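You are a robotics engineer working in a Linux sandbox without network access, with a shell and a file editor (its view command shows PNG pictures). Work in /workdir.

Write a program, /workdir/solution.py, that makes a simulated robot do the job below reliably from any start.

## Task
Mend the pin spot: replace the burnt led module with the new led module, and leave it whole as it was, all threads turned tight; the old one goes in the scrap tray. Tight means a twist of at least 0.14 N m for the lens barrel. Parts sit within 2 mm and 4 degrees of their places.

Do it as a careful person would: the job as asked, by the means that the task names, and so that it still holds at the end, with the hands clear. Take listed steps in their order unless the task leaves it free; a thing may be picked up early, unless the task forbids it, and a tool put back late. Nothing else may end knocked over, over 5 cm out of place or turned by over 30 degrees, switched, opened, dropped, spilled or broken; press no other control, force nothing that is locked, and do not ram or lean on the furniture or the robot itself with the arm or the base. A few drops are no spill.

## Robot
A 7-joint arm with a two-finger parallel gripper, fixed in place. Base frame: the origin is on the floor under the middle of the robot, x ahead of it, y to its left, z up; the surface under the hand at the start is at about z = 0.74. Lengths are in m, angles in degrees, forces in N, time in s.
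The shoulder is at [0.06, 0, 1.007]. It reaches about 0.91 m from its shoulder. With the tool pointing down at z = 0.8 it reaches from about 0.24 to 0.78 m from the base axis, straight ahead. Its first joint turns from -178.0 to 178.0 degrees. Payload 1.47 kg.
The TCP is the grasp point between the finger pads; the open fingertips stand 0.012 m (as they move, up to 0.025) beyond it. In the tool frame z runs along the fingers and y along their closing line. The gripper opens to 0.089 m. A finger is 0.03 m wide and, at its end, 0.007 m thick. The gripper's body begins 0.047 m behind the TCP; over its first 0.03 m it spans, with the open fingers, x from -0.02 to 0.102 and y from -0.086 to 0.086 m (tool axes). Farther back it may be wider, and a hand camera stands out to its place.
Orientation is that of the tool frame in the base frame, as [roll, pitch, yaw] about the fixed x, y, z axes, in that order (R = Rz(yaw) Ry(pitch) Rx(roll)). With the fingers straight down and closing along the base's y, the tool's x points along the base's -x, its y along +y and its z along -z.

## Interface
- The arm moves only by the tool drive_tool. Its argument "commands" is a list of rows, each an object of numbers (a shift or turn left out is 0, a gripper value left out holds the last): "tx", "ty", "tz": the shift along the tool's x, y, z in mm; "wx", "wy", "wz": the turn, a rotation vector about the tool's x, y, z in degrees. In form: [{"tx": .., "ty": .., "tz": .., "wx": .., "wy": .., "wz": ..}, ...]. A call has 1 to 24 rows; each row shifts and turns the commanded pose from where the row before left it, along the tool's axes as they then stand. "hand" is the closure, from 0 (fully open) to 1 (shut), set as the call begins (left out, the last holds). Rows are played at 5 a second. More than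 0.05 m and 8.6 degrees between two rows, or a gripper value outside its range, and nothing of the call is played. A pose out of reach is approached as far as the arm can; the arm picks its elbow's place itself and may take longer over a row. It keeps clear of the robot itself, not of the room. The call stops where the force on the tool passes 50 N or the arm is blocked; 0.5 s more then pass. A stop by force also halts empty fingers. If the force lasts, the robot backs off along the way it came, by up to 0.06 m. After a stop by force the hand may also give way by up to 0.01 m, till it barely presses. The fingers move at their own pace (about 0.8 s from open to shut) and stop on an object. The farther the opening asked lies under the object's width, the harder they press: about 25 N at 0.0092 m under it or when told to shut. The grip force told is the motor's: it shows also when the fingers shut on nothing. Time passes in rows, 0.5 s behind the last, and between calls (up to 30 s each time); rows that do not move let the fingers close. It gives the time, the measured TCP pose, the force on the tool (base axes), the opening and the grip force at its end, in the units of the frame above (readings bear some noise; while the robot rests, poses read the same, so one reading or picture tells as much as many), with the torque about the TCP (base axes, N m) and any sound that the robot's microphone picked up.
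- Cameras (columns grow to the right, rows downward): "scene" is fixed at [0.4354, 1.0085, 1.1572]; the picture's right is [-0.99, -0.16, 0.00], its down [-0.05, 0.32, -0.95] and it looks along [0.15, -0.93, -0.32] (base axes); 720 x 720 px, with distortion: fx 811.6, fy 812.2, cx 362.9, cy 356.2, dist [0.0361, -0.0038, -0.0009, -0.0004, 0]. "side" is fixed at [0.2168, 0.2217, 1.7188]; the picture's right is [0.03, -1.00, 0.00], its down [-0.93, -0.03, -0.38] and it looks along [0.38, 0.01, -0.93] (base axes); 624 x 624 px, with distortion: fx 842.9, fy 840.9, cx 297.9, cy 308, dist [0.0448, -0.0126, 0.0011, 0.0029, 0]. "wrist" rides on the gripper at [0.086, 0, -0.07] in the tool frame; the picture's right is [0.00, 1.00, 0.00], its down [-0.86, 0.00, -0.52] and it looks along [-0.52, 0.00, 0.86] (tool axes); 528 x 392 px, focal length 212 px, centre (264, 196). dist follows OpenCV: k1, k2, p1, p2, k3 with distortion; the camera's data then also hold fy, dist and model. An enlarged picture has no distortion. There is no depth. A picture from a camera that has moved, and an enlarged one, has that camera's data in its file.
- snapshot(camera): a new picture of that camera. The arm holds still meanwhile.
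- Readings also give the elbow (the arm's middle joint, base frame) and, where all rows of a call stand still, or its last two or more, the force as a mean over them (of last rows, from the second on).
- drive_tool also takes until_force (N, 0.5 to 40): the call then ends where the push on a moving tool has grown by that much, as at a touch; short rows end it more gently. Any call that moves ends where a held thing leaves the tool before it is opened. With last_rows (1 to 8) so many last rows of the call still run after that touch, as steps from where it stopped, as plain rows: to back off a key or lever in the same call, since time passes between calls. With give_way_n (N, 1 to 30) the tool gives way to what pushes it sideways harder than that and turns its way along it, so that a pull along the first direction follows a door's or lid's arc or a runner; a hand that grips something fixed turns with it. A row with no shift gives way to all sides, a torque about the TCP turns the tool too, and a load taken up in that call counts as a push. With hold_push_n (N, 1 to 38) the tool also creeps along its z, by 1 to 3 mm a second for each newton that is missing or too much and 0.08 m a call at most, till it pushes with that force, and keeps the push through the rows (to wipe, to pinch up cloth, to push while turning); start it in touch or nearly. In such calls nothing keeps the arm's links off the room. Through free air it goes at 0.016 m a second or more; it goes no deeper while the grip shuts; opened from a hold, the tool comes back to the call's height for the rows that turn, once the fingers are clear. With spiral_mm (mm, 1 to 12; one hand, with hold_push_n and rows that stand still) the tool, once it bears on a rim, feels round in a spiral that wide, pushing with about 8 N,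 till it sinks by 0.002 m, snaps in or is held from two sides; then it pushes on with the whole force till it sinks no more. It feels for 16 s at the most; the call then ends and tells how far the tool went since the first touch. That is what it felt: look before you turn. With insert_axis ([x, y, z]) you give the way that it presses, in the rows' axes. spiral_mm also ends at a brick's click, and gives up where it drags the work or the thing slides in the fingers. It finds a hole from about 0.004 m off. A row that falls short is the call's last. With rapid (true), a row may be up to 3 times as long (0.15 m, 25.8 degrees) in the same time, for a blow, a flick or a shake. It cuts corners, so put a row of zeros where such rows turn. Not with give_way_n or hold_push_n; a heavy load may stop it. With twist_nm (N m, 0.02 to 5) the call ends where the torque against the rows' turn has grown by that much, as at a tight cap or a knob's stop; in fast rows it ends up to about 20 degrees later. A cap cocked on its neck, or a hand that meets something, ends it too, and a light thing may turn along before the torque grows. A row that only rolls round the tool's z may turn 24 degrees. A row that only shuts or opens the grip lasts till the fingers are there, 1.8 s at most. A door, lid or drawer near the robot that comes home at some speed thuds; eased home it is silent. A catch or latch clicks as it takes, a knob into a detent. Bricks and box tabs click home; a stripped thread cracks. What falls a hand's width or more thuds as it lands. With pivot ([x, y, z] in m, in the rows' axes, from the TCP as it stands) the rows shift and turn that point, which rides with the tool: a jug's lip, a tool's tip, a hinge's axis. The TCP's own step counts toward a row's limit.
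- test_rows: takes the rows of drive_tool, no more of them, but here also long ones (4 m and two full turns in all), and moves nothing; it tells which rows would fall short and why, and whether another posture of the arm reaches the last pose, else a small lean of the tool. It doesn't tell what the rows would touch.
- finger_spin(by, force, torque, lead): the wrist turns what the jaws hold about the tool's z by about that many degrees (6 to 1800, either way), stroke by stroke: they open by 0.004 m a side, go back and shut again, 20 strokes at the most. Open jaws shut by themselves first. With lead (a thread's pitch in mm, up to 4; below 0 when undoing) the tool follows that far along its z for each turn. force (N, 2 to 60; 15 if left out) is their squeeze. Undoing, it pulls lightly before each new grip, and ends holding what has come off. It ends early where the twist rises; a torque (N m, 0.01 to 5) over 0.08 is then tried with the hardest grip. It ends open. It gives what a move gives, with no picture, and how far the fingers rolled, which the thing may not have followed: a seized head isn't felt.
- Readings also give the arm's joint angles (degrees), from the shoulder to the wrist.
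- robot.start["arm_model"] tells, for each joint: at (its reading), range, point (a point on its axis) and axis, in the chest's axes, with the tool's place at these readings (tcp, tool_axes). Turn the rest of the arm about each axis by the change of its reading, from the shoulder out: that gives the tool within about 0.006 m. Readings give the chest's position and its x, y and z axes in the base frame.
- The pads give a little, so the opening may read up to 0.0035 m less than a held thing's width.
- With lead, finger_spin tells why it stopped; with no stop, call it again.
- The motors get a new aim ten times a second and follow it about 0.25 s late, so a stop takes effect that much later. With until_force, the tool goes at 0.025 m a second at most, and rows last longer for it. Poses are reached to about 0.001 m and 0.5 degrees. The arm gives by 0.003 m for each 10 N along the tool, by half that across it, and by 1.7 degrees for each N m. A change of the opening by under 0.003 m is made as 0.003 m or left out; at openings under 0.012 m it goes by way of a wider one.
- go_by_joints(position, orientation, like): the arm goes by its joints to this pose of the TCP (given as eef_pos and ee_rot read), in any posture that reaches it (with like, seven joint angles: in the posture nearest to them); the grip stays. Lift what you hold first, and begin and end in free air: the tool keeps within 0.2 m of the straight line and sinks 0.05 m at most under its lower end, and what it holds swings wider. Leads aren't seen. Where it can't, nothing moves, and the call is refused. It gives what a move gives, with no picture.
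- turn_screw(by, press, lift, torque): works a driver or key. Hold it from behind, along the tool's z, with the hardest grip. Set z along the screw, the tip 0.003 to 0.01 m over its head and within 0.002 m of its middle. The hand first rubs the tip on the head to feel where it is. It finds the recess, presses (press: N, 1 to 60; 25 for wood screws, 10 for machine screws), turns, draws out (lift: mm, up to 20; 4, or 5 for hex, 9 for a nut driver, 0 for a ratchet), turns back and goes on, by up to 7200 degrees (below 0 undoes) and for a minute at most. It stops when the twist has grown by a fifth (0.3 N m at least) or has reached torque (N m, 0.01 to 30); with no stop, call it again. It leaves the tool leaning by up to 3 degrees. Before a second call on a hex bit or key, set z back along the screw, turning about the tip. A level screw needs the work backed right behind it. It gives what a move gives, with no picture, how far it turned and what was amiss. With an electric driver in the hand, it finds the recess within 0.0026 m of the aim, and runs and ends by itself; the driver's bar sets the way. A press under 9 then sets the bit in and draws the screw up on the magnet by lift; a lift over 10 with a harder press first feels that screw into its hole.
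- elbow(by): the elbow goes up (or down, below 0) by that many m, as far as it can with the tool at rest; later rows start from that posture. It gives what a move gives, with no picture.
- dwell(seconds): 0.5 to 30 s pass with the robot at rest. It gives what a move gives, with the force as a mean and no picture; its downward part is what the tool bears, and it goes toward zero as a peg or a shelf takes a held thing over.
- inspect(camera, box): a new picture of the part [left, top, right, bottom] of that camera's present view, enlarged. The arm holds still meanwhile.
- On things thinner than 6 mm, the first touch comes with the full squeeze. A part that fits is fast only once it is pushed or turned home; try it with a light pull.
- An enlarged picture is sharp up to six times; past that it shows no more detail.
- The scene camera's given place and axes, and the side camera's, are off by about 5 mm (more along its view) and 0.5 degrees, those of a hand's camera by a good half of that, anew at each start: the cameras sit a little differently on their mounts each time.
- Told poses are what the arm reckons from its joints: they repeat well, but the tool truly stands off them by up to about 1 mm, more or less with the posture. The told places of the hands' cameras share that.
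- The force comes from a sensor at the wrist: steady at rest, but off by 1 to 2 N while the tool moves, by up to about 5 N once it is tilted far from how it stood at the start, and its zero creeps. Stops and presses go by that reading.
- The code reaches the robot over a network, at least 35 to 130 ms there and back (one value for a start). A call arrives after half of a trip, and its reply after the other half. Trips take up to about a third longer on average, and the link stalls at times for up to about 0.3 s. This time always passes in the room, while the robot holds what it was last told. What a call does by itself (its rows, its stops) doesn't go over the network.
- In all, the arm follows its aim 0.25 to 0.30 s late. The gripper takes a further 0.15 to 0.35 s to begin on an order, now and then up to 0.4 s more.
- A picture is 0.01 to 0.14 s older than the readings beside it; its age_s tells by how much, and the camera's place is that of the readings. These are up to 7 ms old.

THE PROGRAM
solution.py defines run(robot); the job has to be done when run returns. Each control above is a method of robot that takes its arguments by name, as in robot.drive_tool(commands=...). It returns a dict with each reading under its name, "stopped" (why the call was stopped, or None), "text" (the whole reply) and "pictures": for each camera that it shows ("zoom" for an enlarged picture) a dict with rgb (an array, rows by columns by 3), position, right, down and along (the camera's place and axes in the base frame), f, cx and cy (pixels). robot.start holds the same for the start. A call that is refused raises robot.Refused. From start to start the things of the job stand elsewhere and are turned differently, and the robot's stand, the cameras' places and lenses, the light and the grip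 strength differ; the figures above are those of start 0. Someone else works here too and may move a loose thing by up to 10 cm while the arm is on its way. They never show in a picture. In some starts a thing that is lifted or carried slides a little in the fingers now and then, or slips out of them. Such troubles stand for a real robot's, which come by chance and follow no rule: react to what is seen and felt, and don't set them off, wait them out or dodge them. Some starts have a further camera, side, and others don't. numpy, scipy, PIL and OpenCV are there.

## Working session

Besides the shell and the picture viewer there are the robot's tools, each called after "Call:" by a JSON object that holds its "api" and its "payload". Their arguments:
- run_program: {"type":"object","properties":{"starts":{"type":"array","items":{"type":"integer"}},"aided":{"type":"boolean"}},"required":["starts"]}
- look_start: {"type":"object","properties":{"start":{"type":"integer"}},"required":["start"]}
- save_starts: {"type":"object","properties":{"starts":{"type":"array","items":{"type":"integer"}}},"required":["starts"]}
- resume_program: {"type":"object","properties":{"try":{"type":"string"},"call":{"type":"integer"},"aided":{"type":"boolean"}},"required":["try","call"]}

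Start 0 reads:
time: 0.0
eef_pos: [0.427, -0.0892, 1.0171]
ee_rot: [180.0, 0.0, -179.9]
ft_force: [0.0, 0.0, 0.0]
ft_torque: [0.0, 0.0, 0.0]
gripper_width: 0.0888
gripper_force: 0.0
joint angles: [-91.9, -47.1, 57.3, 125.3, 38.2, 86.0, 131.6]
elbow: [0.11, 0.1939, 1.227]
chest position: [-0.0, 0.0001, 1.0071]
chest axes: [[1.0, 0.0004, 0.0], [-0.0004, 1.0, 0.0], [0.0, 0.0, 1.0]]
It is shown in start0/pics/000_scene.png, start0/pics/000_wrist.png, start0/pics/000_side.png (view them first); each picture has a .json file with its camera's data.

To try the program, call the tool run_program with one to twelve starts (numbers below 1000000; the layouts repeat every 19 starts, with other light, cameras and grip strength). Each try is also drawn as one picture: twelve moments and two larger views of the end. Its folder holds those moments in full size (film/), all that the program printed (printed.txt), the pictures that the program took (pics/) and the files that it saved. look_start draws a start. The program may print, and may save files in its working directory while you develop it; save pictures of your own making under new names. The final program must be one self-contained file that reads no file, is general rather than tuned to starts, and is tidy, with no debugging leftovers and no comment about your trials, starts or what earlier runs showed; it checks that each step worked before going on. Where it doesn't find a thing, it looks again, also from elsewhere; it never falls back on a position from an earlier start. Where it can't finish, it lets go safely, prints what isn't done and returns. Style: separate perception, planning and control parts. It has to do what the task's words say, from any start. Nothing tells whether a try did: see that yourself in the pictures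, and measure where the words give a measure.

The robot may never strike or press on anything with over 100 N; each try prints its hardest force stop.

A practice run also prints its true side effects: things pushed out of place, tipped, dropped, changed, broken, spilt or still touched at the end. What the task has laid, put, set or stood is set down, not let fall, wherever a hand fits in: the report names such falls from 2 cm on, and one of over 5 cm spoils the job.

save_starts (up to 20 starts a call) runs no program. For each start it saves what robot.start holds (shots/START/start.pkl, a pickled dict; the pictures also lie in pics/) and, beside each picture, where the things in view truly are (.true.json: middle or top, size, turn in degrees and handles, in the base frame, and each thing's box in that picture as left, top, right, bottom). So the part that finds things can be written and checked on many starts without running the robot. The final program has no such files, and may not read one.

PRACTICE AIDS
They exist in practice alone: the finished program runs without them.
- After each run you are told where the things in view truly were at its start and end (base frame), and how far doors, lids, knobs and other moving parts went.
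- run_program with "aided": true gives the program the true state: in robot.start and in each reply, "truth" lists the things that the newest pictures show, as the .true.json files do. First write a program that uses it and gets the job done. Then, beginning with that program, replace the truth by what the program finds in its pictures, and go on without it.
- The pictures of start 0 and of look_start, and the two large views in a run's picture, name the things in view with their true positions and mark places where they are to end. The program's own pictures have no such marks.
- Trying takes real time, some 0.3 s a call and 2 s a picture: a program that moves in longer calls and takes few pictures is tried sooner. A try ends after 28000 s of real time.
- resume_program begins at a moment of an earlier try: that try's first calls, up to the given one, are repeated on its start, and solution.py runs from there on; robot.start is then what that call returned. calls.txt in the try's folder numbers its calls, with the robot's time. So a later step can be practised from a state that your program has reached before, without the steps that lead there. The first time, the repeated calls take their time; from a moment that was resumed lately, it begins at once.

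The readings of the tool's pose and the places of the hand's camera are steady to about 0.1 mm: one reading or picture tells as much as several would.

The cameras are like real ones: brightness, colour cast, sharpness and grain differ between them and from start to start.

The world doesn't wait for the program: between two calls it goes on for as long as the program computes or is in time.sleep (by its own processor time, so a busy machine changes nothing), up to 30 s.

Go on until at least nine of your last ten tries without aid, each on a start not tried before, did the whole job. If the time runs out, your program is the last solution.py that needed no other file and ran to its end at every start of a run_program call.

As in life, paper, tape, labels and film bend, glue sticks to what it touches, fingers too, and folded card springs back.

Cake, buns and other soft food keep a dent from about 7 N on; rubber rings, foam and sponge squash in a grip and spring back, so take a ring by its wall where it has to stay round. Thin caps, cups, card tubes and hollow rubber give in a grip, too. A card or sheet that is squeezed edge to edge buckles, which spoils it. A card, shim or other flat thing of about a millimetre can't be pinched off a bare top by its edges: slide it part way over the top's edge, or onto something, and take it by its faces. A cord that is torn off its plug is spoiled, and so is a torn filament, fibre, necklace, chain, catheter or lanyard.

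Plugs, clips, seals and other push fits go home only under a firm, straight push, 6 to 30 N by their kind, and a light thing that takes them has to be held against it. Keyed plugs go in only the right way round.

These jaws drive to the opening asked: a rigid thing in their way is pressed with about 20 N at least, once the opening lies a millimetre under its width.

```bash
cd /workdir; ls -laR . | head -50; cat start0/pics/*.json; nproc; free -g; python3 -V
```

```text
.:
total 16
drwxr-xr-x  4 agent agent 4096 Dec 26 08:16 .
drwxr-xr-x 22 root  root  4096 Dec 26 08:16 ..
drwxr-xr-x  2 agent agent 4096 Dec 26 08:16 pics
drwxr-xr-x  3 agent agent 4096 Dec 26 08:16 start0

./pics:
total 8
drwxr-xr-x 2 agent agent 4096 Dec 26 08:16 .
drwxr-xr-x 4 agent agent 4096 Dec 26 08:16 ..

./start0:
total 12
drwxr-xr-x 3 agent agent 4096 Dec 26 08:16 .
drwxr-xr-x 4 agent agent 4096 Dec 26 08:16 ..
drwxr-xr-x 2 agent agent 4096 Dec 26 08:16 pics

./start0/pics:
total 1412
drwxr-xr-x 2 agent agent   4096 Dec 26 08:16 .
drwxr-xr-x 3 agent agent   4096 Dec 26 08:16 ..
-rw-r--r-- 1 agent agent    277 Jan  1  1970 000_scene.json
-rw-r--r-- 1 agent agent 595056 Jan  1  1970 000_scene.png
-rw-r--r-- 1 agent agent    274 Jan  1  1970 000_side.json
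-rw-r--r-- 1 agent agent 548331 Jan  1  1970 000_side.png
-rw-r--r-- 1 agent agent    194 Jan  1  1970 000_wrist.json
-rw-r--r-- 1 agent agent 275773 Jan  1  1970 000_wrist.png
{"position": [0.4354, 1.0085, 1.1572], "right": [-0.9868, -0.1619, 0.0], "down": [-0.0524, 0.3197, -0.9461], "along": [0.1531, -0.9336, -0.324], "f": 811.6, "cx": 362.9, "cy": 356.2, "fy": 812.2, "dist": [0.0361, -0.0038, -0.0009, -0.0004, 0], "model": "radial", "age_s": 0.04}{"position": [0.2168, 0.2217, 1.7188], "right": [0.0338, -0.9994, 0.0], "down": [-0.925, -0.0313, -0.3786], "along": [0.3784, 0.0128, -0.9256], "f": 842.9, "cx": 297.9, "cy": 308.0, "fy": 840.9, "dist": [0.0448, -0.0126, 0.0011, 0.0029, 0], "model": "radial", "age_s": 0.04}{"position": [0.3412, -0.0879, 1.0877], "right": [-0.0016, 1.0, 0.0008], "down": [0.8557, 0.001, 0.5174], "along": [0.5174, 0.0015, -0.8557], "f": 212.5, "cx": 264.0, "cy": 196.0, "age_s": 0.03}2
               total        used        free      shared  buff/cache   available
Mem:               3           0           3           0           0           3
Swap:              0           0           0
Python 3.13.15
```

View /workdir/start0/pics/000_scene.png

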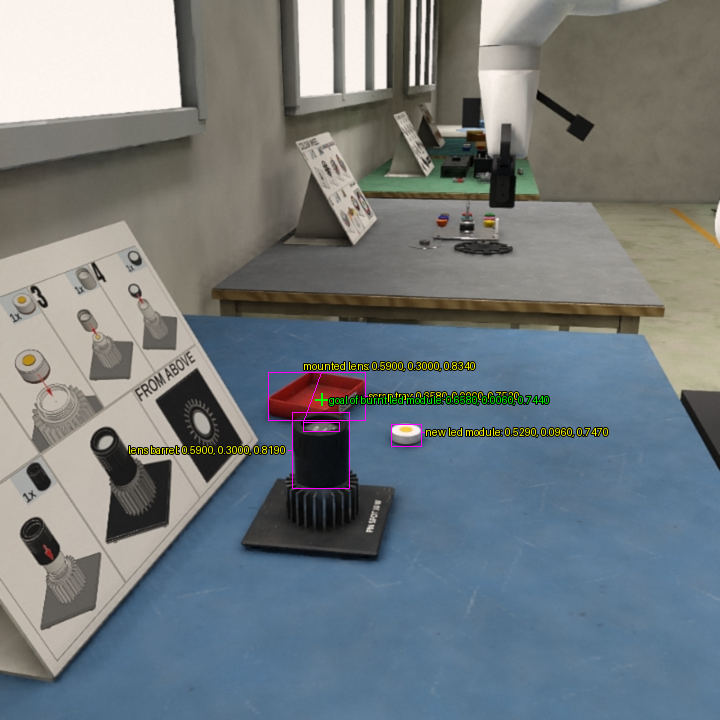

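View /workdir/start0/pics/000_wrist.png

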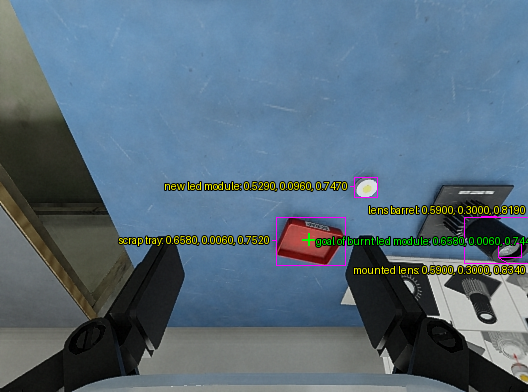

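View /workdir/start0/pics/000_side.png

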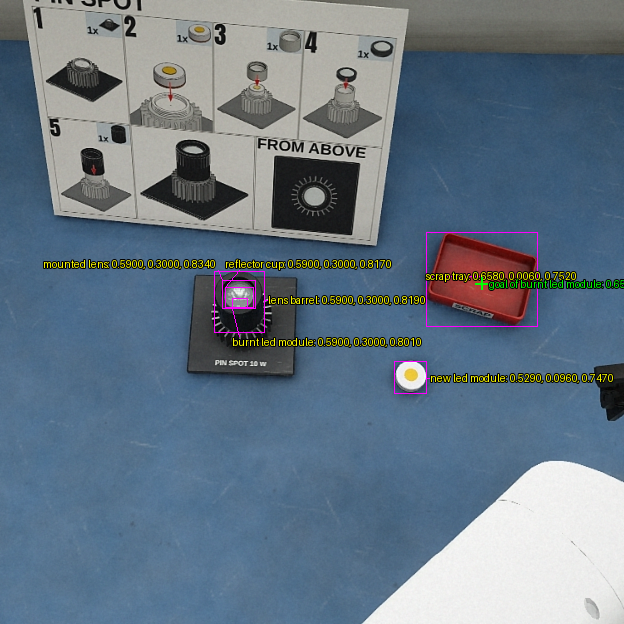

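Call:
{"api": "save_starts", "payload": {"starts": [0,1,2,3,4,5,6,7,8,9,10,11,12,13,14,15,16,17,18]}}

```text
shots/0: start.pkl, pics/000_scene.true.json, pics/000_wrist.true.json, pics/000_side.true.json
shots/1: start.pkl, pics/000_scene.true.json, pics/000_wrist.true.json, pics/000_side.true.json
shots/2: start.pkl, pics/000_scene.true.json, pics/000_wrist.true.json, pics/000_side.true.json
shots/3: start.pkl, pics/000_scene.true.json, pics/000_wrist.true.json, pics/000_side.true.json
shots/4: start.pkl, pics/000_scene.true.json, pics/000_wrist.true.json, pics/000_side.true.json
shots/5: start.pkl, pics/000_scene.true.json, pics/000_wrist.true.json, pics/000_side.true.json
shots/6: start.pkl, pics/000_scene.true.json, pics/000_wrist.true.json, pics/000_side.true.json
shots/7: start.pkl, pics/000_scene.true.json, pics/000_wrist.true.json, pics/000_side.true.json
shots/8: start.pkl, pics/000_scene.true.json, pics/000_wrist.true.json, pics/000_side.true.json
shots/9: start.pkl, pics/000_scene.true.json, pics/000_wrist.true.json, pics/000_side.true.json
shots/10: start.pkl, pics/000_scene.true.json, pics/000_wrist.true.json, pics/000_side.true.json
shots/11: start.pkl, pics/000_scene.true.json, pics/000_wrist.true.json, pics/000_side.true.json
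shots/12: start.pkl, pics/000_scene.true.json, pics/000_wrist.true.json, pics/000_side.true.json
shots/13: start.pkl, pics/000_scene.true.json, pics/000_wrist.true.json, pics/000_side.true.json
shots/14: start.pkl, pics/000_scene.true.json, pics/000_wrist.true.json, pics/000_side.true.json
shots/15: start.pkl, pics/000_scene.true.json, pics/000_wrist.true.json, pics/000_side.true.json
shots/16: start.pkl, pics/000_scene.true.json, pics/000_wrist.true.json, pics/000_side.true.json
shots/17: start.pkl, pics/000_scene.true.json, pics/000_wrist.true.json, pics/000_side.true.json
shots/18: start.pkl, pics/000_scene.true.json, pics/000_wrist.true.json, pics/000_side.true.json
```

```bash
cd /workdir; ls -R shots/0; for f in shots/0/pics/*.true.json; do echo $f; cat $f; echo; done; python3 -c "
import pickle,pprint
d=pickle.load(open('shots/0/start.pkl','rb'))
for k,v in d.items():
    if k=='pictures':
        for c,p in v.items():
            print(c,{a:(b if a!='rgb' else b.shape) for a,b in p.items()})
    else: print(k,v)
"; pip list 2>/dev/null
```

```text
shots/0:
pics
start.pkl

shots/0/pics:
000_scene.json
000_scene.png
000_scene.true.json
000_side.json
000_side.png
000_side.true.json
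000_wrist.json
000_wrist.png
000_wrist.true.json
shots/0/pics/000_scene.true.json
{"time_s": 0.0, "things": [{"name": "new led module", "centre": [0.529, 0.096, 0.747], "size": [0.036, 0.036, 0.014], "yaw": -49.0, "tilt": 0, "foot_top_z": [0.74, 0.754], "box": [391, 424, 421, 446]}, {"name": "reflector cup", "centre": [0.59, 0.3, 0.817], "size": [0.044, 0.044, 0.026], "yaw": -90.0, "tilt": 0, "foot_top_z": [0.804, 0.83]}, {"name": "mounted lens", "centre": [0.59, 0.3, 0.834], "size": [0.044, 0.044, 0.02], "yaw": -90.0, "tilt": 0, "foot_top_z": [0.824, 0.844], "box": [303, 422, 339, 431]}, {"name": "lens barrel", "centre": [0.59, 0.3, 0.819], "size": [0.054, 0.054, 0.056], "yaw": -90.0, "tilt": 0, "foot_top_z": [0.791, 0.846], "box": [292, 412, 349, 488]}, {"name": "burnt led module", "centre": [0.59, 0.3, 0.801], "size": [0.036, 0.036, 0.014], "yaw": -90.0, "tilt": 0, "foot_top_z": [0.794, 0.808]}, {"name": "scrap", "top": [0.658, 0.006, 0.744], "size": [0.114, 0.084], "yaw": -106.0}, {"name": "scrap tray", "centre": [0.658, 0.006, 0.752], "size": [0.12, 0.09, 0.025], "yaw": -106.0, "tilt": 0, "foot_top_z": [0.74, 0.765], "box": [268, 372, 365, 420]}]}
shots/0/pics/000_side.true.json
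{"time_s": 0.0, "things": [{"name": "new led module", "centre": [0.529, 0.096, 0.747], "size": [0.036, 0.036, 0.014], "yaw": -49.0, "tilt": 0, "foot_top_z": [0.74, 0.754], "box": [394, 361, 426, 393]}, {"name": "reflector cup", "centre": [0.59, 0.3, 0.817], "size": [0.044, 0.044, 0.026], "yaw": -90.0, "tilt": 0, "foot_top_z": [0.804, 0.83], "box": [225, 287, 253, 307]}, {"name": "mounted lens", "centre": [0.59, 0.3, 0.834], "size": [0.044, 0.044, 0.02], "yaw": -90.0, "tilt": 0, "foot_top_z": [0.824, 0.844], "box": [222, 280, 255, 308]}, {"name": "lens barrel", "centre": [0.59, 0.3, 0.819], "size": [0.054, 0.054, 0.056], "yaw": -90.0, "tilt": 0, "foot_top_z": [0.791, 0.846], "box": [214, 271, 264, 332]}, {"name": "burnt led module", "centre": [0.59, 0.3, 0.801], "size": [0.036, 0.036, 0.014], "yaw": -90.0, "tilt": 0, "foot_top_z": [0.794, 0.808], "box": [232, 298, 247, 308]}, {"name": "scrap", "top": [0.658, 0.006, 0.744], "size": [0.114, 0.084], "yaw": -106.0}, {"name": "scrap tray", "centre": [0.658, 0.006, 0.752], "size": [0.12, 0.09, 0.025], "yaw": -106.0, "tilt": 0, "foot_top_z": [0.74, 0.765], "box": [426, 232, 537, 326]}]}
shots/0/pics/000_wrist.true.json
{"time_s": 0.0, "things": [{"name": "new led module", "centre": [0.529, 0.096, 0.747], "size": [0.036, 0.036, 0.014], "yaw": -49.0, "tilt": 0, "foot_top_z": [0.74, 0.754], "box": [354, 177, 377, 197]}, {"name": "reflector cup", "centre": [0.59, 0.3, 0.817], "size": [0.044, 0.044, 0.026], "yaw": -90.0, "tilt": 0, "foot_top_z": [0.804, 0.83]}, {"name": "mounted lens", "centre": [0.59, 0.3, 0.834], "size": [0.044, 0.044, 0.02], "yaw": -90.0, "tilt": 0, "foot_top_z": [0.824, 0.844], "box": [498, 243, 521, 257]}, {"name": "lens barrel", "centre": [0.59, 0.3, 0.819], "size": [0.054, 0.054, 0.056], "yaw": -90.0, "tilt":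 0, "foot_top_z": [0.791, 0.846], "box": [464, 217, 528, 263]}, {"name": "burnt led module", "centre": [0.59, 0.3, 0.801], "size": [0.036, 0.036, 0.014], "yaw": -90.0, "tilt": 0, "foot_top_z": [0.794, 0.808]}, {"name": "scrap", "top": [0.658, 0.006, 0.744], "size": [0.114, 0.084], "yaw": -106.0}, {"name": "scrap tray", "centre": [0.658, 0.006, 0.752], "size": [0.12, 0.09, 0.025], "yaw": -106.0, "tilt": 0, "foot_top_z": [0.74, 0.765], "box": [276, 217, 345, 265]}]}
stopped None
text time: 0.0
eef_pos: [0.427, -0.0892, 1.0171]
ee_rot: [180.0, 0.0, -179.9]
ft_force: [0.0, 0.0, 0.0]
ft_torque: [0.0, 0.0, 0.0]
gripper_width: 0.0888
gripper_force: 0.0
joint angles: [-91.9, -47.1, 57.3, 125.3, 38.2, 86.0, 131.6]
elbow: [0.11, 0.1939, 1.227]
chest position: [-0.0, 0.0001, 1.0071]
chest axes: [[1.0, 0.0004, 0.0], [-0.0004, 1.0, 0.0], [0.0, 0.0, 1.0]]
time 0.0
eef_pos [0.427, -0.0892, 1.0171]
ee_rot [180.0, 0.0, -179.9]
ft_force [0.0, 0.0, 0.0]
ft_torque [0.0, 0.0, 0.0]
gripper_width 0.0888
gripper_force 0.0
joint angles [-91.9, -47.1, 57.3, 125.3, 38.2, 86.0, 131.6]
elbow [0.11, 0.1939, 1.227]
chest position [-0.0, 0.0001, 1.0071]
chest axes [[1.0, 0.0004, 0.0], [-0.0004, 1.0, 0.0], [0.0, 0.0, 1.0]]
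scene {'position': array([0.4354, 1.0085, 1.1572]), 'right': array([-0.9868, -0.1619,  0.    ]), 'down': array([-0.0524,  0.3197, -0.9461]), 'along': array([ 0.1531, -0.9336, -0.324 ]), 'f': 811.6, 'cx': 362.9, 'cy': 356.2, 'fy': 812.2, 'dist': array([ 0.0361, -0.0038, -0.0009, -0.0004,  0.    ]), 'model': 'radial', 'age_s': 0.04, 'rgb': (720, 720, 3)}
wrist {'position': array([ 0.3412, -0.0879,  1.0877]), 'right': array([-1.6e-03,  1.0e+00,  8.0e-04]), 'down': array([0.8557, 0.001 , 0.5174]), 'along': array([ 0.5174,  0.0015, -0.8557]), 'f': 212.5, 'cx': 264.0, 'cy': 196.0, 'age_s': 0.03, 'rgb': (392, 528, 3)}
side {'position': array([0.2168, 0.2217, 1.7188]), 'right': array([ 0.0338, -0.9994,  0.    ]), 'down': array([-0.925 , -0.0313, -0.3786]), 'along': array([ 0.3784,  0.0128, -0.9256]), 'f': 842.9, 'cx': 297.9, 'cy': 308.0, 'fy': 840.9, 'dist': array([ 0.0448, -0.0126,  0.0011,  0.0029,  0.    ]), 'model': 'radial', 'age_s': 0.04, 'rgb': (624, 624, 3)}
arm_model {'at': [-91.86, -47.13, 57.31, 125.28, 38.23, 85.99, 131.64], 'range': [[-175.0, 175.0], [-116.0, 118.0], [-175.0, 175.0], [-3.0, 181.0], [-175.0, 175.0], [-95.0, 178.0], [-175.0, 175.0]], 'point': [[0.06, 0.0, 0.0], [0.06, 0.0, 0.0], [0.067, 0.2146, 0.1993], [0.1105, 0.1939, 0.2201], [0.3763, -0.0326, 0.257], [0.3763, -0.0326, 0.257], [0.4269, -0.0894, 0.16]], 'axis': [[0.0, 0.0, 1.0], [0.9995, -0.0325, 0.0], [0.0238, 0.7325, 0.6803], [0.5584, 0.5547, -0.6168], [0.6632, -0.7452, -0.0697], [0.747, 0.6648, 0.0007], [0.0006, 0.0003, -1.0]], 'slides': [False, False, False, False, False, False, False], 'tcp': [0.427, -0.0893, 0.0102], 'tool_axes': [[-1.0, -0.0005, -0.0006], [-0.0005, 1.0, 0.0003], [0.0006, 0.0003, -1.0]]}
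```

```bash
cd /workdir; python3 -c "
import pickle,json
for s in range(19):
    d=pickle.load(open(f'shots/{s}/start.pkl','rb'))
    print(s,d['eef_pos'],d['ee_rot'],d['joint angles'],d['chest position'],list(d['pictures']))
    for c,p in d['pictures'].items(): print('    ',c,p['position'],p['along'],p['f'],p['rgb'].shape)
    t=json.load(open(f'shots/{s}/pics/000_side.true.json'))
    for th in t['things']: print('   ',th['name'],th.get('centre',th.get('top')),th['size'],th['yaw'],th.get('foot_top_z'))
"; python3 -c "
import cv2,scipy,numpy,PIL;print(cv2.__version__,scipy.__version__,numpy.__version__,PIL.__version__)
import matplotlib"
```

```text
0 [0.427, -0.0892, 1.0171] [180.0, 0.0, -179.9] [-91.9, -47.1, 57.3, 125.3, 38.2, 86.0, 131.6] [-0.0, 0.0001, 1.0071] ['scene', 'wrist', 'side']
     scene [0.4354 1.0085 1.1572] [ 0.1531 -0.9336 -0.324 ] 811.6 (720, 720, 3)
     wrist [ 0.3412 -0.0879  1.0877] [ 0.5174  0.0015 -0.8557] 212.5 (392, 528, 3)
     side [0.2168 0.2217 1.7188] [ 0.3784  0.0128 -0.9256] 842.9 (624, 624, 3)
    new led module [0.529, 0.096, 0.747] [0.036, 0.036, 0.014] -49.0 [0.74, 0.754]
    reflector cup [0.59, 0.3, 0.817] [0.044, 0.044, 0.026] -90.0 [0.804, 0.83]
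    mounted lens [0.59, 0.3, 0.834] [0.044, 0.044, 0.02] -90.0 [0.824, 0.844]
    lens barrel [0.59, 0.3, 0.819] [0.054, 0.054, 0.056] -90.0 [0.791, 0.846]
    burnt led module [0.59, 0.3, 0.801] [0.036, 0.036, 0.014] -90.0 [0.794, 0.808]
    scrap [0.658, 0.006, 0.744] [0.114, 0.084] -106.0 None
    scrap tray [0.658, 0.006, 0.752] [0.12, 0.09, 0.025] -106.0 [0.74, 0.765]
1 [0.368, 0.1747, 0.9974] [-179.9, 0.0, 180.0] [57.8, -26.1, -24.2, 134.7, -11.2, 69.8, -140.3] [0.0, 0.0002, 1.007] ['scene', 'wrist', 'side']
     scene [ 0.3931 -0.5934  1.1982] [ 0.2438  0.8924 -0.3798] 770.9 (720, 720, 3)
     wrist [0.2809 0.1761 1.0678] [ 5.181e-01  3.000e-04 -8.553e-01] 212.5 (392, 528, 3)
     side [ 0.3849 -0.0038  1.6595] [ 0.2365  0.0664 -0.9694] 696.4 (624, 624, 3)
    new led module [0.583, -0.032, 0.747] [0.036, 0.036, 0.014] 159.0 [0.74, 0.754]
    reflector cup [0.64, 0.15, 0.817] [0.044, 0.044, 0.026] -90.0 [0.804, 0.83]
    mounted lens [0.64, 0.15, 0.834] [0.044, 0.044, 0.02] -90.0 [0.824, 0.844]
    lens barrel [0.64, 0.15, 0.819] [0.054, 0.054, 0.056] -90.0 [0.791, 0.846]
    burnt led module [0.64, 0.15, 0.801] [0.036, 0.036, 0.014] -90.0 [0.794, 0.808]
    scrap [0.709, -0.035, 0.744] [0.114, 0.084] -96.0 None
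    pin spot body [0.64, 0.15, 0.769] [0.13, 0.13, 0.058] -90.0 [0.74, 0.798]
2 [0.4941, 0.0807, 1.0341] [180.0, 0.0, -180.0] [95.5, -30.5, -69.3, 112.2, -28.8, 80.8, -145.8] [0.0001, -0.0, 1.0069] ['scene', 'wrist', 'side']
     scene [0.5843 0.2124 1.7363] [-0.0088 -0.1565 -0.9876] 698.5 (720, 720, 3)
     wrist [0.4093 0.0804 1.1046] [ 5.172e-01  8.000e-04 -8.559e-01] 212.5 (392, 528, 3)
     side [0.1435 0.6469 1.432 ] [ 0.4702 -0.6453 -0.6021] 566.4 (624, 624, 3)
    new led module [0.508, -0.077, 0.747] [0.036, 0.036, 0.014] 150.0 [0.74, 0.754]
    reflector cup [0.64, 0.15, 0.817] [0.044, 0.044, 0.026] -90.0 [0.804, 0.83]
    mounted lens [0.64, 0.15, 0.834] [0.044, 0.044, 0.02] -90.0 [0.824, 0.844]
    lens barrel [0.64, 0.15, 0.819] [0.054, 0.054, 0.056] -90.0 [0.791, 0.846]
    burnt led module [0.64, 0.15, 0.801] [0.036, 0.036, 0.014] -90.0 [0.794, 0.808]
    scrap [0.639, -0.045, 0.744] [0.114, 0.084] -93.0 None
    pin spot body [0.64, 0.15, 0.769] [0.13, 0.13, 0.058] -90.0 [0.74, 0.798]
    scrap tray [0.639, -0.045, 0.752] [0.12, 0.09, 0.025] -93.0 [0.74, 0.765]
    pin spot leaflet [0.858, 0.253, 0.873] [0.42, 0.193, 0.265] -80.0 [0.74, 1.005]
3 [0.4347, -0.1587, 1.1006] [-180.0, 0.0, -179.9] [-46.2, -14.5, 19.8, 109.2, 4.9, 84.5, 152.5] [0.0, -0.0002, 1.0072] ['scene', 'wrist', 'side']
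     scene [0.2045 1.1465 1.3116] [ 0.2909 -0.8987 -0.3282] 935.9 (720, 720, 3)
     wrist [ 0.35   -0.1581  1.1712] [ 5.175e-01  3.000e-04 -8.557e-01] 212.5 (392, 528, 3)
     side [ 0.5676 -0.0384  1.7713] [-0.0217  0.1696 -0.9853] 591.0 (624, 624, 3)
    new led module [0.459, 0.063, 0.747] [0.036, 0.036, 0.014] 155.0 [0.74, 0.754]
    reflector cup [0.64, 0.2, 0.817] [0.044, 0.044, 0.026] -90.0 [0.804, 0.83]
    mounted lens [0.64, 0.2, 0.834] [0.044, 0.044, 0.02] -90.0 [0.824, 0.844]
    lens barrel [0.64, 0.2, 0.819] [0.054, 0.054, 0.056] -90.0 [0.791, 0.846]
    burnt led module [0.64, 0.2, 0.801] [0.036, 0.036, 0.014] -90.0 [0.794, 0.808]
    scrap [0.632, -0.043, 0.744] [0.114, 0.084] -171.0 None
    scrap tray [0.632, -0.043, 0.752] [0.12, 0.09, 0.025] -171.0 [0.74, 0.765]
4 [0.4319, -0.1669, 1.0325] [-180.0, 0.1, 180.0] [-42.5, -14.5, 16.4, 120.6, 4.2, 73.3, 152.2] [-0.0001, 0.0001, 1.007] ['scene', 'wrist', 'side']
     scene [0.4024 0.1424 1.6884] [ 0.2995 -0.0359 -0.9534] 962.0 (720, 720, 3)
     wrist [ 0.3469 -0.1677  1.1029] [ 0.5165 -0.     -0.8562] 212.5 (392, 528, 3)
     side [0.9281 0.1927 2.0311] [-0.2632 -0.0745 -0.9619] 859.0 (624, 624, 3)
    new led module [0.653, -0.012, 0.747] [0.036, 0.036, 0.014] -17.0 [0.74, 0.754]
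    reflector cup [0.69, 0.25, 0.817] [0.044, 0.044, 0.026] -90.0 [0.804, 0.83]
    mounted lens [0.69, 0.25, 0.834] [0.044, 0.044, 0.02] -90.0 [0.824, 0.844]
    lens barrel [0.69, 0.25, 0.819] [0.054, 0.054, 0.056] -90.0 [0.791, 0.846]
    burnt led module [0.69, 0.25, 0.801] [0.036, 0.036, 0.014] -90.0 [0.794, 0.808]
    scrap [0.729, 0.094, 0.744] [0.114, 0.084] 25.0 None
5 [0.4627, -0.0147, 1.0111] [179.9, -0.1, -179.8] [83.8, 60.6, -117.8, 119.8, 50.8, 96.3, 134.2] [-0.0001, 0.0, 1.007] ['scene', 'wrist', 'side']
     scene [0.4857 0.0143 1.7003] [ 0.2499  0.1519 -0.9563] 962.0 (720, 720, 3)
     wrist [ 0.3748 -0.0148  1.0817] [ 0.5167  0.0022 -0.8562] 212.5 (392, 528, 3)
     side [0.0142 0.558  1.806 ] [ 0.5587 -0.3742 -0.7402] 859.0 (624, 624, 3)
    new led module [0.574, 0.075, 0.747] [0.036, 0.036, 0.014] -130.0 [0.74, 0.754]
    reflector cup [0.69, 0.25, 0.817] [0.044, 0.044, 0.026] -90.0 [0.804, 0.83]
    mounted lens [0.69, 0.25, 0.834] [0.044, 0.044, 0.02] -90.0 [0.824, 0.844]
    lens barrel [0.69, 0.25, 0.819] [0.054, 0.054, 0.056] -90.0 [0.791, 0.846]
    burnt led module [0.69, 0.25, 0.801] [0.036, 0.036, 0.014] -90.0 [0.794, 0.808]
    scrap [0.701, 0.091, 0.744] [0.114, 0.084] -73.0 None
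    scrap tray [0.701, 0.091, 0.752] [0.12, 0.09, 0.025] -73.0 [0.74, 0.765]
    pin spot body [0.69, 0.25, 0.769] [0.13, 0.13, 0.058] -90.0 [0.74, 0.798]
6 [0.4164, 0.2016, 1.0693] [180.0, 0.0, 180.0] [65.0, -16.0, -30.7, 114.1, -8.2, 79.9, -143.2] [0.0001, -0.0001, 1.007] ['scene', 'wrist', 'side']
     scene [ 0.3044 -0.5714  1.2406] [ 0.2675  0.8706 -0.4129] 879.3 (720, 720, 3)
     wrist [0.3287 0.2019 1.1399] [ 0.5171  0.0014 -0.8559] 212.5 (392, 528, 3)
     side [0.3433 0.0643 1.7151] [ 0.2737  0.0514 -0.9604] 686.7 (624, 624, 3)
    new led module [0.533, 0.09, 0.747] [0.036, 0.036, 0.014] -78.0 [0.74, 0.754]
    reflector cup [0.64, 0.25, 0.817] [0.044, 0.044, 0.026] -90.0 [0.804, 0.83]
    mounted lens [0.64, 0.25, 0.834] [0.044, 0.044, 0.02] -90.0 [0.824, 0.844]
    lens barrel [0.64, 0.25, 0.819] [0.054, 0.054, 0.056] -90.0 [0.791, 0.846]
    burnt led module [0.64, 0.25, 0.801] [0.036, 0.036, 0.014] -90.0 [0.794, 0.808]
    scrap [0.632, -0.018, 0.744] [0.114, 0.084] -92.0 None
    pin spot body [0.64, 0.25, 0.769] [0.13, 0.13, 0.058] -90.0 [0.74, 0.798]
    scrap tray [0.632, -0.018, 0.752] [0.12, 0.09, 0.025] -92.0 [0.74, 0.765]
7 [0.3811, 0.0886, 1.0933] [180.0, -0.1, -179.9] [67.3, -37.3, -35.7, 121.4, -20.6, 90.3, -142.6] [-0.0, 0.0001, 1.007] ['scene', 'wrist', 'side']
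     scene [-0.1106 -1.086   1.5408] [ 0.3846  0.8253 -0.4134] 962.0 (720, 720, 3)
     wrist [0.2941 0.0876 1.1639] [ 0.5143  0.0011 -0.8576] 212.5 (392, 528, 3)
     side [0.3267 0.338  1.7528] [ 0.2155 -0.126  -0.9683] 534.3 (624, 624, 3)
    new led module [0.603, 0.174, 0.747] [0.036, 0.036, 0.014] 126.0 [0.74, 0.754]
    reflector cup [0.59, 0.3, 0.817] [0.044, 0.044, 0.026] -90.0 [0.804, 0.83]
    mounted lens [0.59, 0.3, 0.834] [0.044, 0.044, 0.02] -90.0 [0.824, 0.844]
    lens barrel [0.59, 0.3, 0.819] [0.054, 0.054, 0.056] -90.0 [0.791, 0.846]
    burnt led module [0.59, 0.3, 0.801] [0.036, 0.036, 0.014] -90.0 [0.794, 0.808]
    scrap [0.496, 0.003, 0.744] [0.114, 0.084] -178.0 None
    scrap tray [0.496, 0.003, 0.752] [0.12, 0.09, 0.025] -178.0 [0.74, 0.765]
    pin spot body [0.59, 0.3, 0.769] [0.13, 0.13, 0.058] -90.0 [0.74, 0.798]
8 [0.4202, 0.3286, 1.0112] [180.0, -0.1, -180.0] [40.6, 2.1, 1.8, 107.2, 0.0, 70.8, -137.6] [-0.0002, 0.0, 1.007] ['scene', 'wrist', 'side']
     scene [ 0.1949 -0.5476  1.2325] [ 0.4231  0.8162 -0.3934] 798.9 (720, 720, 3)
     wrist [0.3333 0.3283 1.0817] [ 0.5168 -0.0015 -0.8561] 212.5 (392, 528, 3)
     side [0.5322 0.0553 1.7169] [ 0.0151  0.029  -0.9995] 630.7 (624, 624, 3)
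    new led module [0.511, 0.068, 0.747] [0.036, 0.036, 0.014] -105.0 [0.74, 0.754]
    reflector cup [0.59, 0.2, 0.817] [0.044, 0.044, 0.026] -90.0 [0.804, 0.83]
    mounted lens [0.59, 0.2, 0.834] [0.044, 0.044, 0.02] -90.0 [0.824, 0.844]
    lens barrel [0.59, 0.2, 0.819] [0.054, 0.054, 0.056] -90.0 [0.791, 0.846]
    burnt led module [0.59, 0.2, 0.801] [0.036, 0.036, 0.014] -90.0 [0.794, 0.808]
    scrap [0.647, -0.039, 0.744] [0.114, 0.084] 71.0 None
    pin spot body [0.59, 0.2, 0.769] [0.13, 0.13, 0.058] -90.0 [0.74, 0.798]
9 [0.2054, 0.3482, 1.0021] [180.0, 0.1, -179.9] [63.2, -19.1, 3.7, 130.4, 1.2, 68.7, -113.8] [0.0, -0.0001, 1.0072] ['scene', 'wrist', 'side']
     scene [0.1641 1.2934 1.3704] [ 0.3271 -0.8646 -0.3813] 962.0 (720, 720, 3)
     wrist [0.1197 0.3468 1.0724] [ 5.179e-01 -2.000e-04 -8.555e-01] 212.5 (392, 528, 3)
     side [0.4345 0.296  1.7788] [ 0.0216 -0.1207 -0.9925] 684.5 (624, 624, 3)
    new led module [0.434, 0.062, 0.747] [0.036, 0.036, 0.014] -34.0 [0.74, 0.754]
    reflector cup [0.59, 0.25, 0.817] [0.044, 0.044, 0.026] -90.0 [0.804, 0.83]
    mounted lens [0.59, 0.25, 0.834] [0.044, 0.044, 0.02] -90.0 [0.824, 0.844]
    lens barrel [0.59, 0.25, 0.819] [0.054, 0.054, 0.056] -90.0 [0.791, 0.846]
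    burnt led module [0.59, 0.25, 0.801] [0.036, 0.036, 0.014] -90.0 [0.794, 0.808]
    scrap [0.612, -0.014, 0.744] [0.114, 0.084] -102.0 None
10 [0.4262, -0.2793, 1.0931] [180.0, 0.0, 180.0] [-38.7, -3.4, 1.3, 100.0, 0.1, 83.4, 142.6] [0.0001, -0.0001, 1.0069] ['scene', 'wrist', 'side']
     scene [0.0536 0.6079 1.2038] [ 0.545  -0.768  -0.3364] 731.1 (720, 720, 3)
     wrist [ 0.34   -0.2807  1.1639] [ 5.172e-01 -4.000e-04 -8.559e-01] 212.5 (392, 528, 3)
     side [ 0.2794 -0.1659  1.7236] [ 0.3084  0.2547 -0.9165] 832.7 (624, 624, 3)
    new led module [0.444, -0.009, 0.747] [0.036, 0.036, 0.014] -1.0 [0.74, 0.754]
    reflector cup [0.59, 0.15, 0.817] [0.044, 0.044, 0.026] -90.0 [0.804, 0.83]
    mounted lens [0.59, 0.15, 0.834] [0.044, 0.044, 0.02] -90.0 [0.824, 0.844]
    lens barrel [0.59, 0.15, 0.819] [0.054, 0.054, 0.056] -90.0 [0.791, 0.846]
    burnt led module [0.59, 0.15, 0.801] [0.036, 0.036, 0.014] -90.0 [0.794, 0.808]
    scrap [0.579, -0.035, 0.744] [0.114, 0.084] -18.0 None
11 [0.372, 0.3725, 1.0693] [-180.0, 0.0, -179.9] [46.9, 1.3, 3.1, 98.5, 0.0, 80.2, -130.0] [0.0, -0.0001, 1.0071] ['scene', 'wrist', 'side']
     scene [ 0.3712 -0.058   1.6893] [ 0.2151  0.2002 -0.9558] 822.2 (720, 720, 3)
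     wrist [0.2861 0.3734 1.1397] [ 0.5172  0.001  -0.8558] 212.5 (392, 528, 3)
     side [ 0.8979 -0.0612  2.0208] [-0.3091  0.1489 -0.9393] 859.0 (624, 624, 3)
    new led module [0.636, 0.046, 0.747] [0.036, 0.036, 0.014] -162.0 [0.74, 0.754]
    reflector cup [0.59, 0.2, 0.817] [0.044, 0.044, 0.026] -90.0 [0.804, 0.83]
    mounted lens [0.59, 0.2, 0.834] [0.044, 0.044, 0.02] -90.0 [0.824, 0.844]
    lens barrel [0.59, 0.2, 0.819] [0.054, 0.054, 0.056] -90.0 [0.791, 0.846]
    burnt led module [0.59, 0.2, 0.801] [0.036, 0.036, 0.014] -90.0 [0.794, 0.808]
    scrap [0.61, -0.09, 0.744] [0.114, 0.084] -102.0 None
    pin spot body [0.59, 0.2, 0.769] [0.13, 0.13, 0.058] -90.0 [0.74, 0.798]
12 [0.525, -0.0094, 1.037] [180.0, 0.0, 180.0] [94.3, -33.5, -76.5, 106.5, -32.8, 83.5, -155.5] [-0.0, -0.0, 1.0068] ['scene', 'wrist', 'side']
     scene [ 0.2919 -0.628   1.2166] [ 0.4414  0.8131 -0.3796] 789.5 (720, 720, 3)
     wrist [ 0.4387 -0.0081  1.1074] [ 5.161e-01 -2.000e-04 -8.565e-01] 212.5 (392, 528, 3)
     side [ 0.501  -0.146   1.6751] [ 0.1528  0.092  -0.984 ] 699.3 (624, 624, 3)
    new led module [0.75, -0.061, 0.747] [0.036, 0.036, 0.014] 1.0 [0.74, 0.754]
    reflector cup [0.69, 0.1, 0.817] [0.044, 0.044, 0.026] -90.0 [0.804, 0.83]
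    mounted lens [0.69, 0.1, 0.834] [0.044, 0.044, 0.02] -90.0 [0.824, 0.844]
    lens barrel [0.69, 0.1, 0.819] [0.054, 0.054, 0.056] -90.0 [0.791, 0.846]
    burnt led module [0.69, 0.1, 0.801] [0.036, 0.036, 0.014] -90.0 [0.794, 0.808]
    scrap [0.605, -0.035, 0.744] [0.114, 0.084] -8.0 None
    scrap tray [0.605, -0.035, 0.752] [0.12, 0.09, 0.025] -8.0 [0.74, 0.765]
    pin spot body [0.69, 0.1, 0.769] [0.13, 0.13, 0.058] -90.0 [0.74, 0.798]
13 [0.4551, 0.076, 1.0651] [180.0, 0.0, 180.0] [87.9, -36.3, -57.3, 114.5, -29.9, 87.4, -142.2] [0.0001, -0.0001, 1.0069] ['scene', 'wrist', 'side']
     scene [ 0.3181 -0.1582  1.631 ] [ 0.2882  0.1773 -0.941 ] 770.7 (720, 720, 3)
     wrist [0.3671 0.0757 1.1359] [ 5.166e-01  8.000e-04 -8.562e-01] 212.5 (392, 528, 3)
     side [ 0.0986 -0.3311  2.327 ] [ 0.3337  0.2236 -0.9158] 859.0 (624, 624, 3)
    new led module [0.704, -0.023, 0.747] [0.036, 0.036, 0.014] -83.0 [0.74, 0.754]
    reflector cup [0.64, 0.1, 0.817] [0.044, 0.044, 0.026] -90.0 [0.804, 0.83]
    mounted lens [0.64, 0.1, 0.834] [0.044, 0.044, 0.02] -90.0 [0.824, 0.844]
    lens barrel [0.64, 0.1, 0.819] [0.054, 0.054, 0.056] -90.0 [0.791, 0.846]
    burnt led module [0.64, 0.1, 0.801] [0.036, 0.036, 0.014] -90.0 [0.794, 0.808]
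    scrap [0.542, -0.097, 0.744] [0.114, 0.084] 90.0 None
    pin spot body [0.64, 0.1, 0.769] [0.13, 0.13, 0.058] -90.0 [0.74, 0.798]
    scrap tray [0.542, -0.097, 0.752] [0.12, 0.09, 0.025] 90.0 [0.74, 0.765]
14 [0.4653, -0.1688, 0.9975] [180.0, 0.0, -179.9] [-58.8, -8.4, 34.2, 119.4, 5.0, 67.6, 153.2] [-0.0, 0.0001, 1.007] ['scene', 'wrist', 'side']
     scene [0.1273 1.1016 1.3715] [ 0.3077 -0.8707 -0.3836] 962.0 (720, 720, 3)
     wrist [ 0.38   -0.1698  1.0679] [ 0.5164  0.0013 -0.8563] 212.5 (392, 528, 3)
     side [0.2606 0.1183 1.7281] [ 0.2259 -0.0066 -0.9741] 772.5 (624, 624, 3)
    new led module [0.443, -0.032, 0.747] [0.036, 0.036, 0.014] 29.0 [0.74, 0.754]
    reflector cup [0.59, 0.1, 0.817] [0.044, 0.044, 0.026] -90.0 [0.804, 0.83]
    mounted lens [0.59, 0.1, 0.834] [0.044, 0.044, 0.02] -90.0 [0.824, 0.844]
    lens barrel [0.59, 0.1, 0.819] [0.054, 0.054, 0.056] -90.0 [0.791, 0.846]
    burnt led module [0.59, 0.1, 0.801] [0.036, 0.036, 0.014] -90.0 [0.794, 0.808]
    scrap [0.616, -0.062, 0.744] [0.114, 0.084] 156.0 None
    scrap tray [0.616, -0.062, 0.752] [0.12, 0.09, 0.025] 156.0 [0.74, 0.765]
    pin spot body [0.59, 0.1, 0.769] [0.13, 0.13, 0.058] -90.0 [0.74, 0.798]
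15 [0.3902, 0.0297, 1.0587] [180.0, 0.0, -179.9] [73.9, -49.0, -45.3, 126.4, -32.5, 92.3, -141.1] [-0.0001, -0.0001, 1.0071] ['scene', 'wrist', 'side']
     scene [-0.0597  1.5169  1.5479] [ 0.3668 -0.8484 -0.3817] 962.0 (720, 720, 3)
     wrist [0.3031 0.0305 1.1293] [ 5.176e-01  2.000e-04 -8.557e-01] 212.5 (392, 528, 3)
     side [0.5397 0.306  1.7881] [-0.0712 -0.1394 -0.9877] 611.9 (624, 624, 3)
    new led module [0.433, -0.003, 0.747] [0.036, 0.036, 0.014] -19.0 [0.74, 0.754]
    reflector cup [0.59, 0.15, 0.817] [0.044, 0.044, 0.026] -90.0 [0.804, 0.83]
    mounted lens [0.59, 0.15, 0.834] [0.044, 0.044, 0.02] -90.0 [0.824, 0.844]
    lens barrel [0.59, 0.15, 0.819] [0.054, 0.054, 0.056] -90.0 [0.791, 0.846]
    burnt led module [0.59, 0.15, 0.801] [0.036, 0.036, 0.014] -90.0 [0.794, 0.808]
    scrap [0.612, -0.109, 0.744] [0.114, 0.084] -117.0 None
    pin spot body [0.59, 0.15, 0.769] [0.13, 0.13, 0.058] -90.0 [0.74, 0.798]
    scrap tray [0.612, -0.109, 0.752] [0.12, 0.09, 0.025] -117.0 [0.74, 0.765]
16 [0.4427, 0.2984, 0.9953] [180.0, 0.0, -179.9] [33.3, 2.0, 4.7, 109.9, -0.2, 68.1, -142.0] [0.0, -0.0, 1.0068] ['scene', 'wrist', 'side']
     scene [ 0.4038 -0.0299  1.6651] [ 0.2243  0.2143 -0.9507] 874.9 (720, 720, 3)
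     wrist [0.357  0.2972 1.0655] [ 5.168e-01 -3.000e-04 -8.561e-01] 212.5 (392, 528, 3)
     side [0.461  0.5007 1.9987] [ 0.0697 -0.3259 -0.9428] 859.0 (624, 624, 3)
    new led module [0.669, 0.111, 0.747] [0.036, 0.036, 0.014] -100.0 [0.74, 0.754]
    reflector cup [0.59, 0.25, 0.817] [0.044, 0.044, 0.026] -90.0 [0.804, 0.83]
    mounted lens [0.59, 0.25, 0.834] [0.044, 0.044, 0.02] -90.0 [0.824, 0.844]
    lens barrel [0.59, 0.25, 0.819] [0.054, 0.054, 0.056] -90.0 [0.791, 0.846]
    burnt led module [0.59, 0.25, 0.801] [0.036, 0.036, 0.014] -90.0 [0.794, 0.808]
    scrap [0.528, 0.117, 0.744] [0.114, 0.084] 1.0 None
    pin spot body [0.59, 0.25, 0.769] [0.13, 0.13, 0.058] -90.0 [0.74, 0.798]
    scrap tray [0.528, 0.117, 0.752] [0.12, 0.09, 0.025] 1.0 [0.74, 0.765]
17 [0.4607, -0.0442, 1.01] [-180.0, 0.0, 180.0] [70.0, -36.7, -61.0, 122.7, -32.2, 79.1, -158.6] [0.0, 0.0, 1.0069] ['scene', 'wrist', 'side']
     scene [0.2611 0.3122 1.7152] [ 0.3447 -0.0669 -0.9363] 923.0 (720, 720, 3)
     wrist [ 0.3759 -0.0439  1.0806] [ 5.178e-01 -1.000e-04 -8.555e-01] 212.5 (392, 528, 3)
     side [0.9226 0.4022 2.0424] [-0.2481 -0.1731 -0.9531] 859.0 (624, 624, 3)
    new led module [0.534, 0.147, 0.747] [0.036, 0.036, 0.014] 143.0 [0.74, 0.754]
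    reflector cup [0.64, 0.25, 0.817] [0.044, 0.044, 0.026] -90.0 [0.804, 0.83]
    mounted lens [0.64, 0.25, 0.834] [0.044, 0.044, 0.02] -90.0 [0.824, 0.844]
    lens barrel [0.64, 0.25, 0.819] [0.054, 0.054, 0.056] -90.0 [0.791, 0.846]
    burnt led module [0.64, 0.25, 0.801] [0.036, 0.036, 0.014] -90.0 [0.794, 0.808]
    scrap [0.659, 0.056, 0.744] [0.114, 0.084] 153.0 None
    scrap tray [0.659, 0.056, 0.752] [0.12, 0.09, 0.025] 153.0 [0.74, 0.765]
    pin spot body [0.64, 0.25, 0.769] [0.13, 0.13, 0.058] -90.0 [0.74, 0.798]
18 [0.396, -0.0921, 1.0856] [180.0, 0.1, -179.9] [-97.4, -53.8, 48.7, 118.3, 38.2, 100.8, 124.9] [-0.0002, -0.0, 1.0071] ['scene', 'wrist', 'side']
     scene [0.2718 0.2661 2.041 ] [ 0.2801 -0.0435 -0.959 ] 962.0 (720, 720, 3)
     wrist [ 0.3086 -0.0931  1.1561] [ 5.183e-01 -2.000e-04 -8.552e-01] 212.5 (392, 528, 3)
     side [0.8148 0.1088 1.7057] [-0.3087  0.0753 -0.9482] 591.7 (624, 624, 3)
    new led module [0.695, 0.184, 0.747] [0.036, 0.036, 0.014] -40.0 [0.74, 0.754]
    reflector cup [0.64, 0.3, 0.817] [0.044, 0.044, 0.026] -90.0 [0.804, 0.83]
    mounted lens [0.64, 0.3, 0.834] [0.044, 0.044, 0.02] -90.0 [0.824, 0.844]
    lens barrel [0.64, 0.3, 0.819] [0.054, 0.054, 0.056] -90.0 [0.791, 0.846]
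    burnt led module [0.64, 0.3, 0.801] [0.036, 0.036, 0.014] -90.0 [0.794, 0.808]
    scrap [0.686, 0.032, 0.744] [0.114, 0.084] -108.0 None
4.12.0 1.16.1 2.3.5 12.3.0Traceback (most recent call last):
  File "<string>", line 3, in <module>
    import matplotlib
ModuleNotFoundError: No module named 'matplotlib'
```

```bash
cd /workdir; mkdir -p v; python3 -c "
import pickle,json,cv2,numpy as np
for cam,sz in (('scene',(400,400)),('side',(400,400)),('wrist',(400,297))):
    ims=[]
    for s in range(20):
        if s<19:
            d=pickle.load(open(f'shots/{s}/start.pkl','rb'))
            im=cv2.resize(d['pictures'][cam]['rgb'],sz,interpolation=cv2.INTER_AREA)[:,:,::-1].copy()
            cv2.putText(im,str(s),(5,25),0,0.9,(0,255,255),2)
        else: im=im*0
        ims.append(im)
    cv2.imwrite(f'v/all_{cam}.png',np.vstack([np.hstack(ims[i*5:i*5+5]) for i in range(4)]))
"
```

```text
(no output)
```

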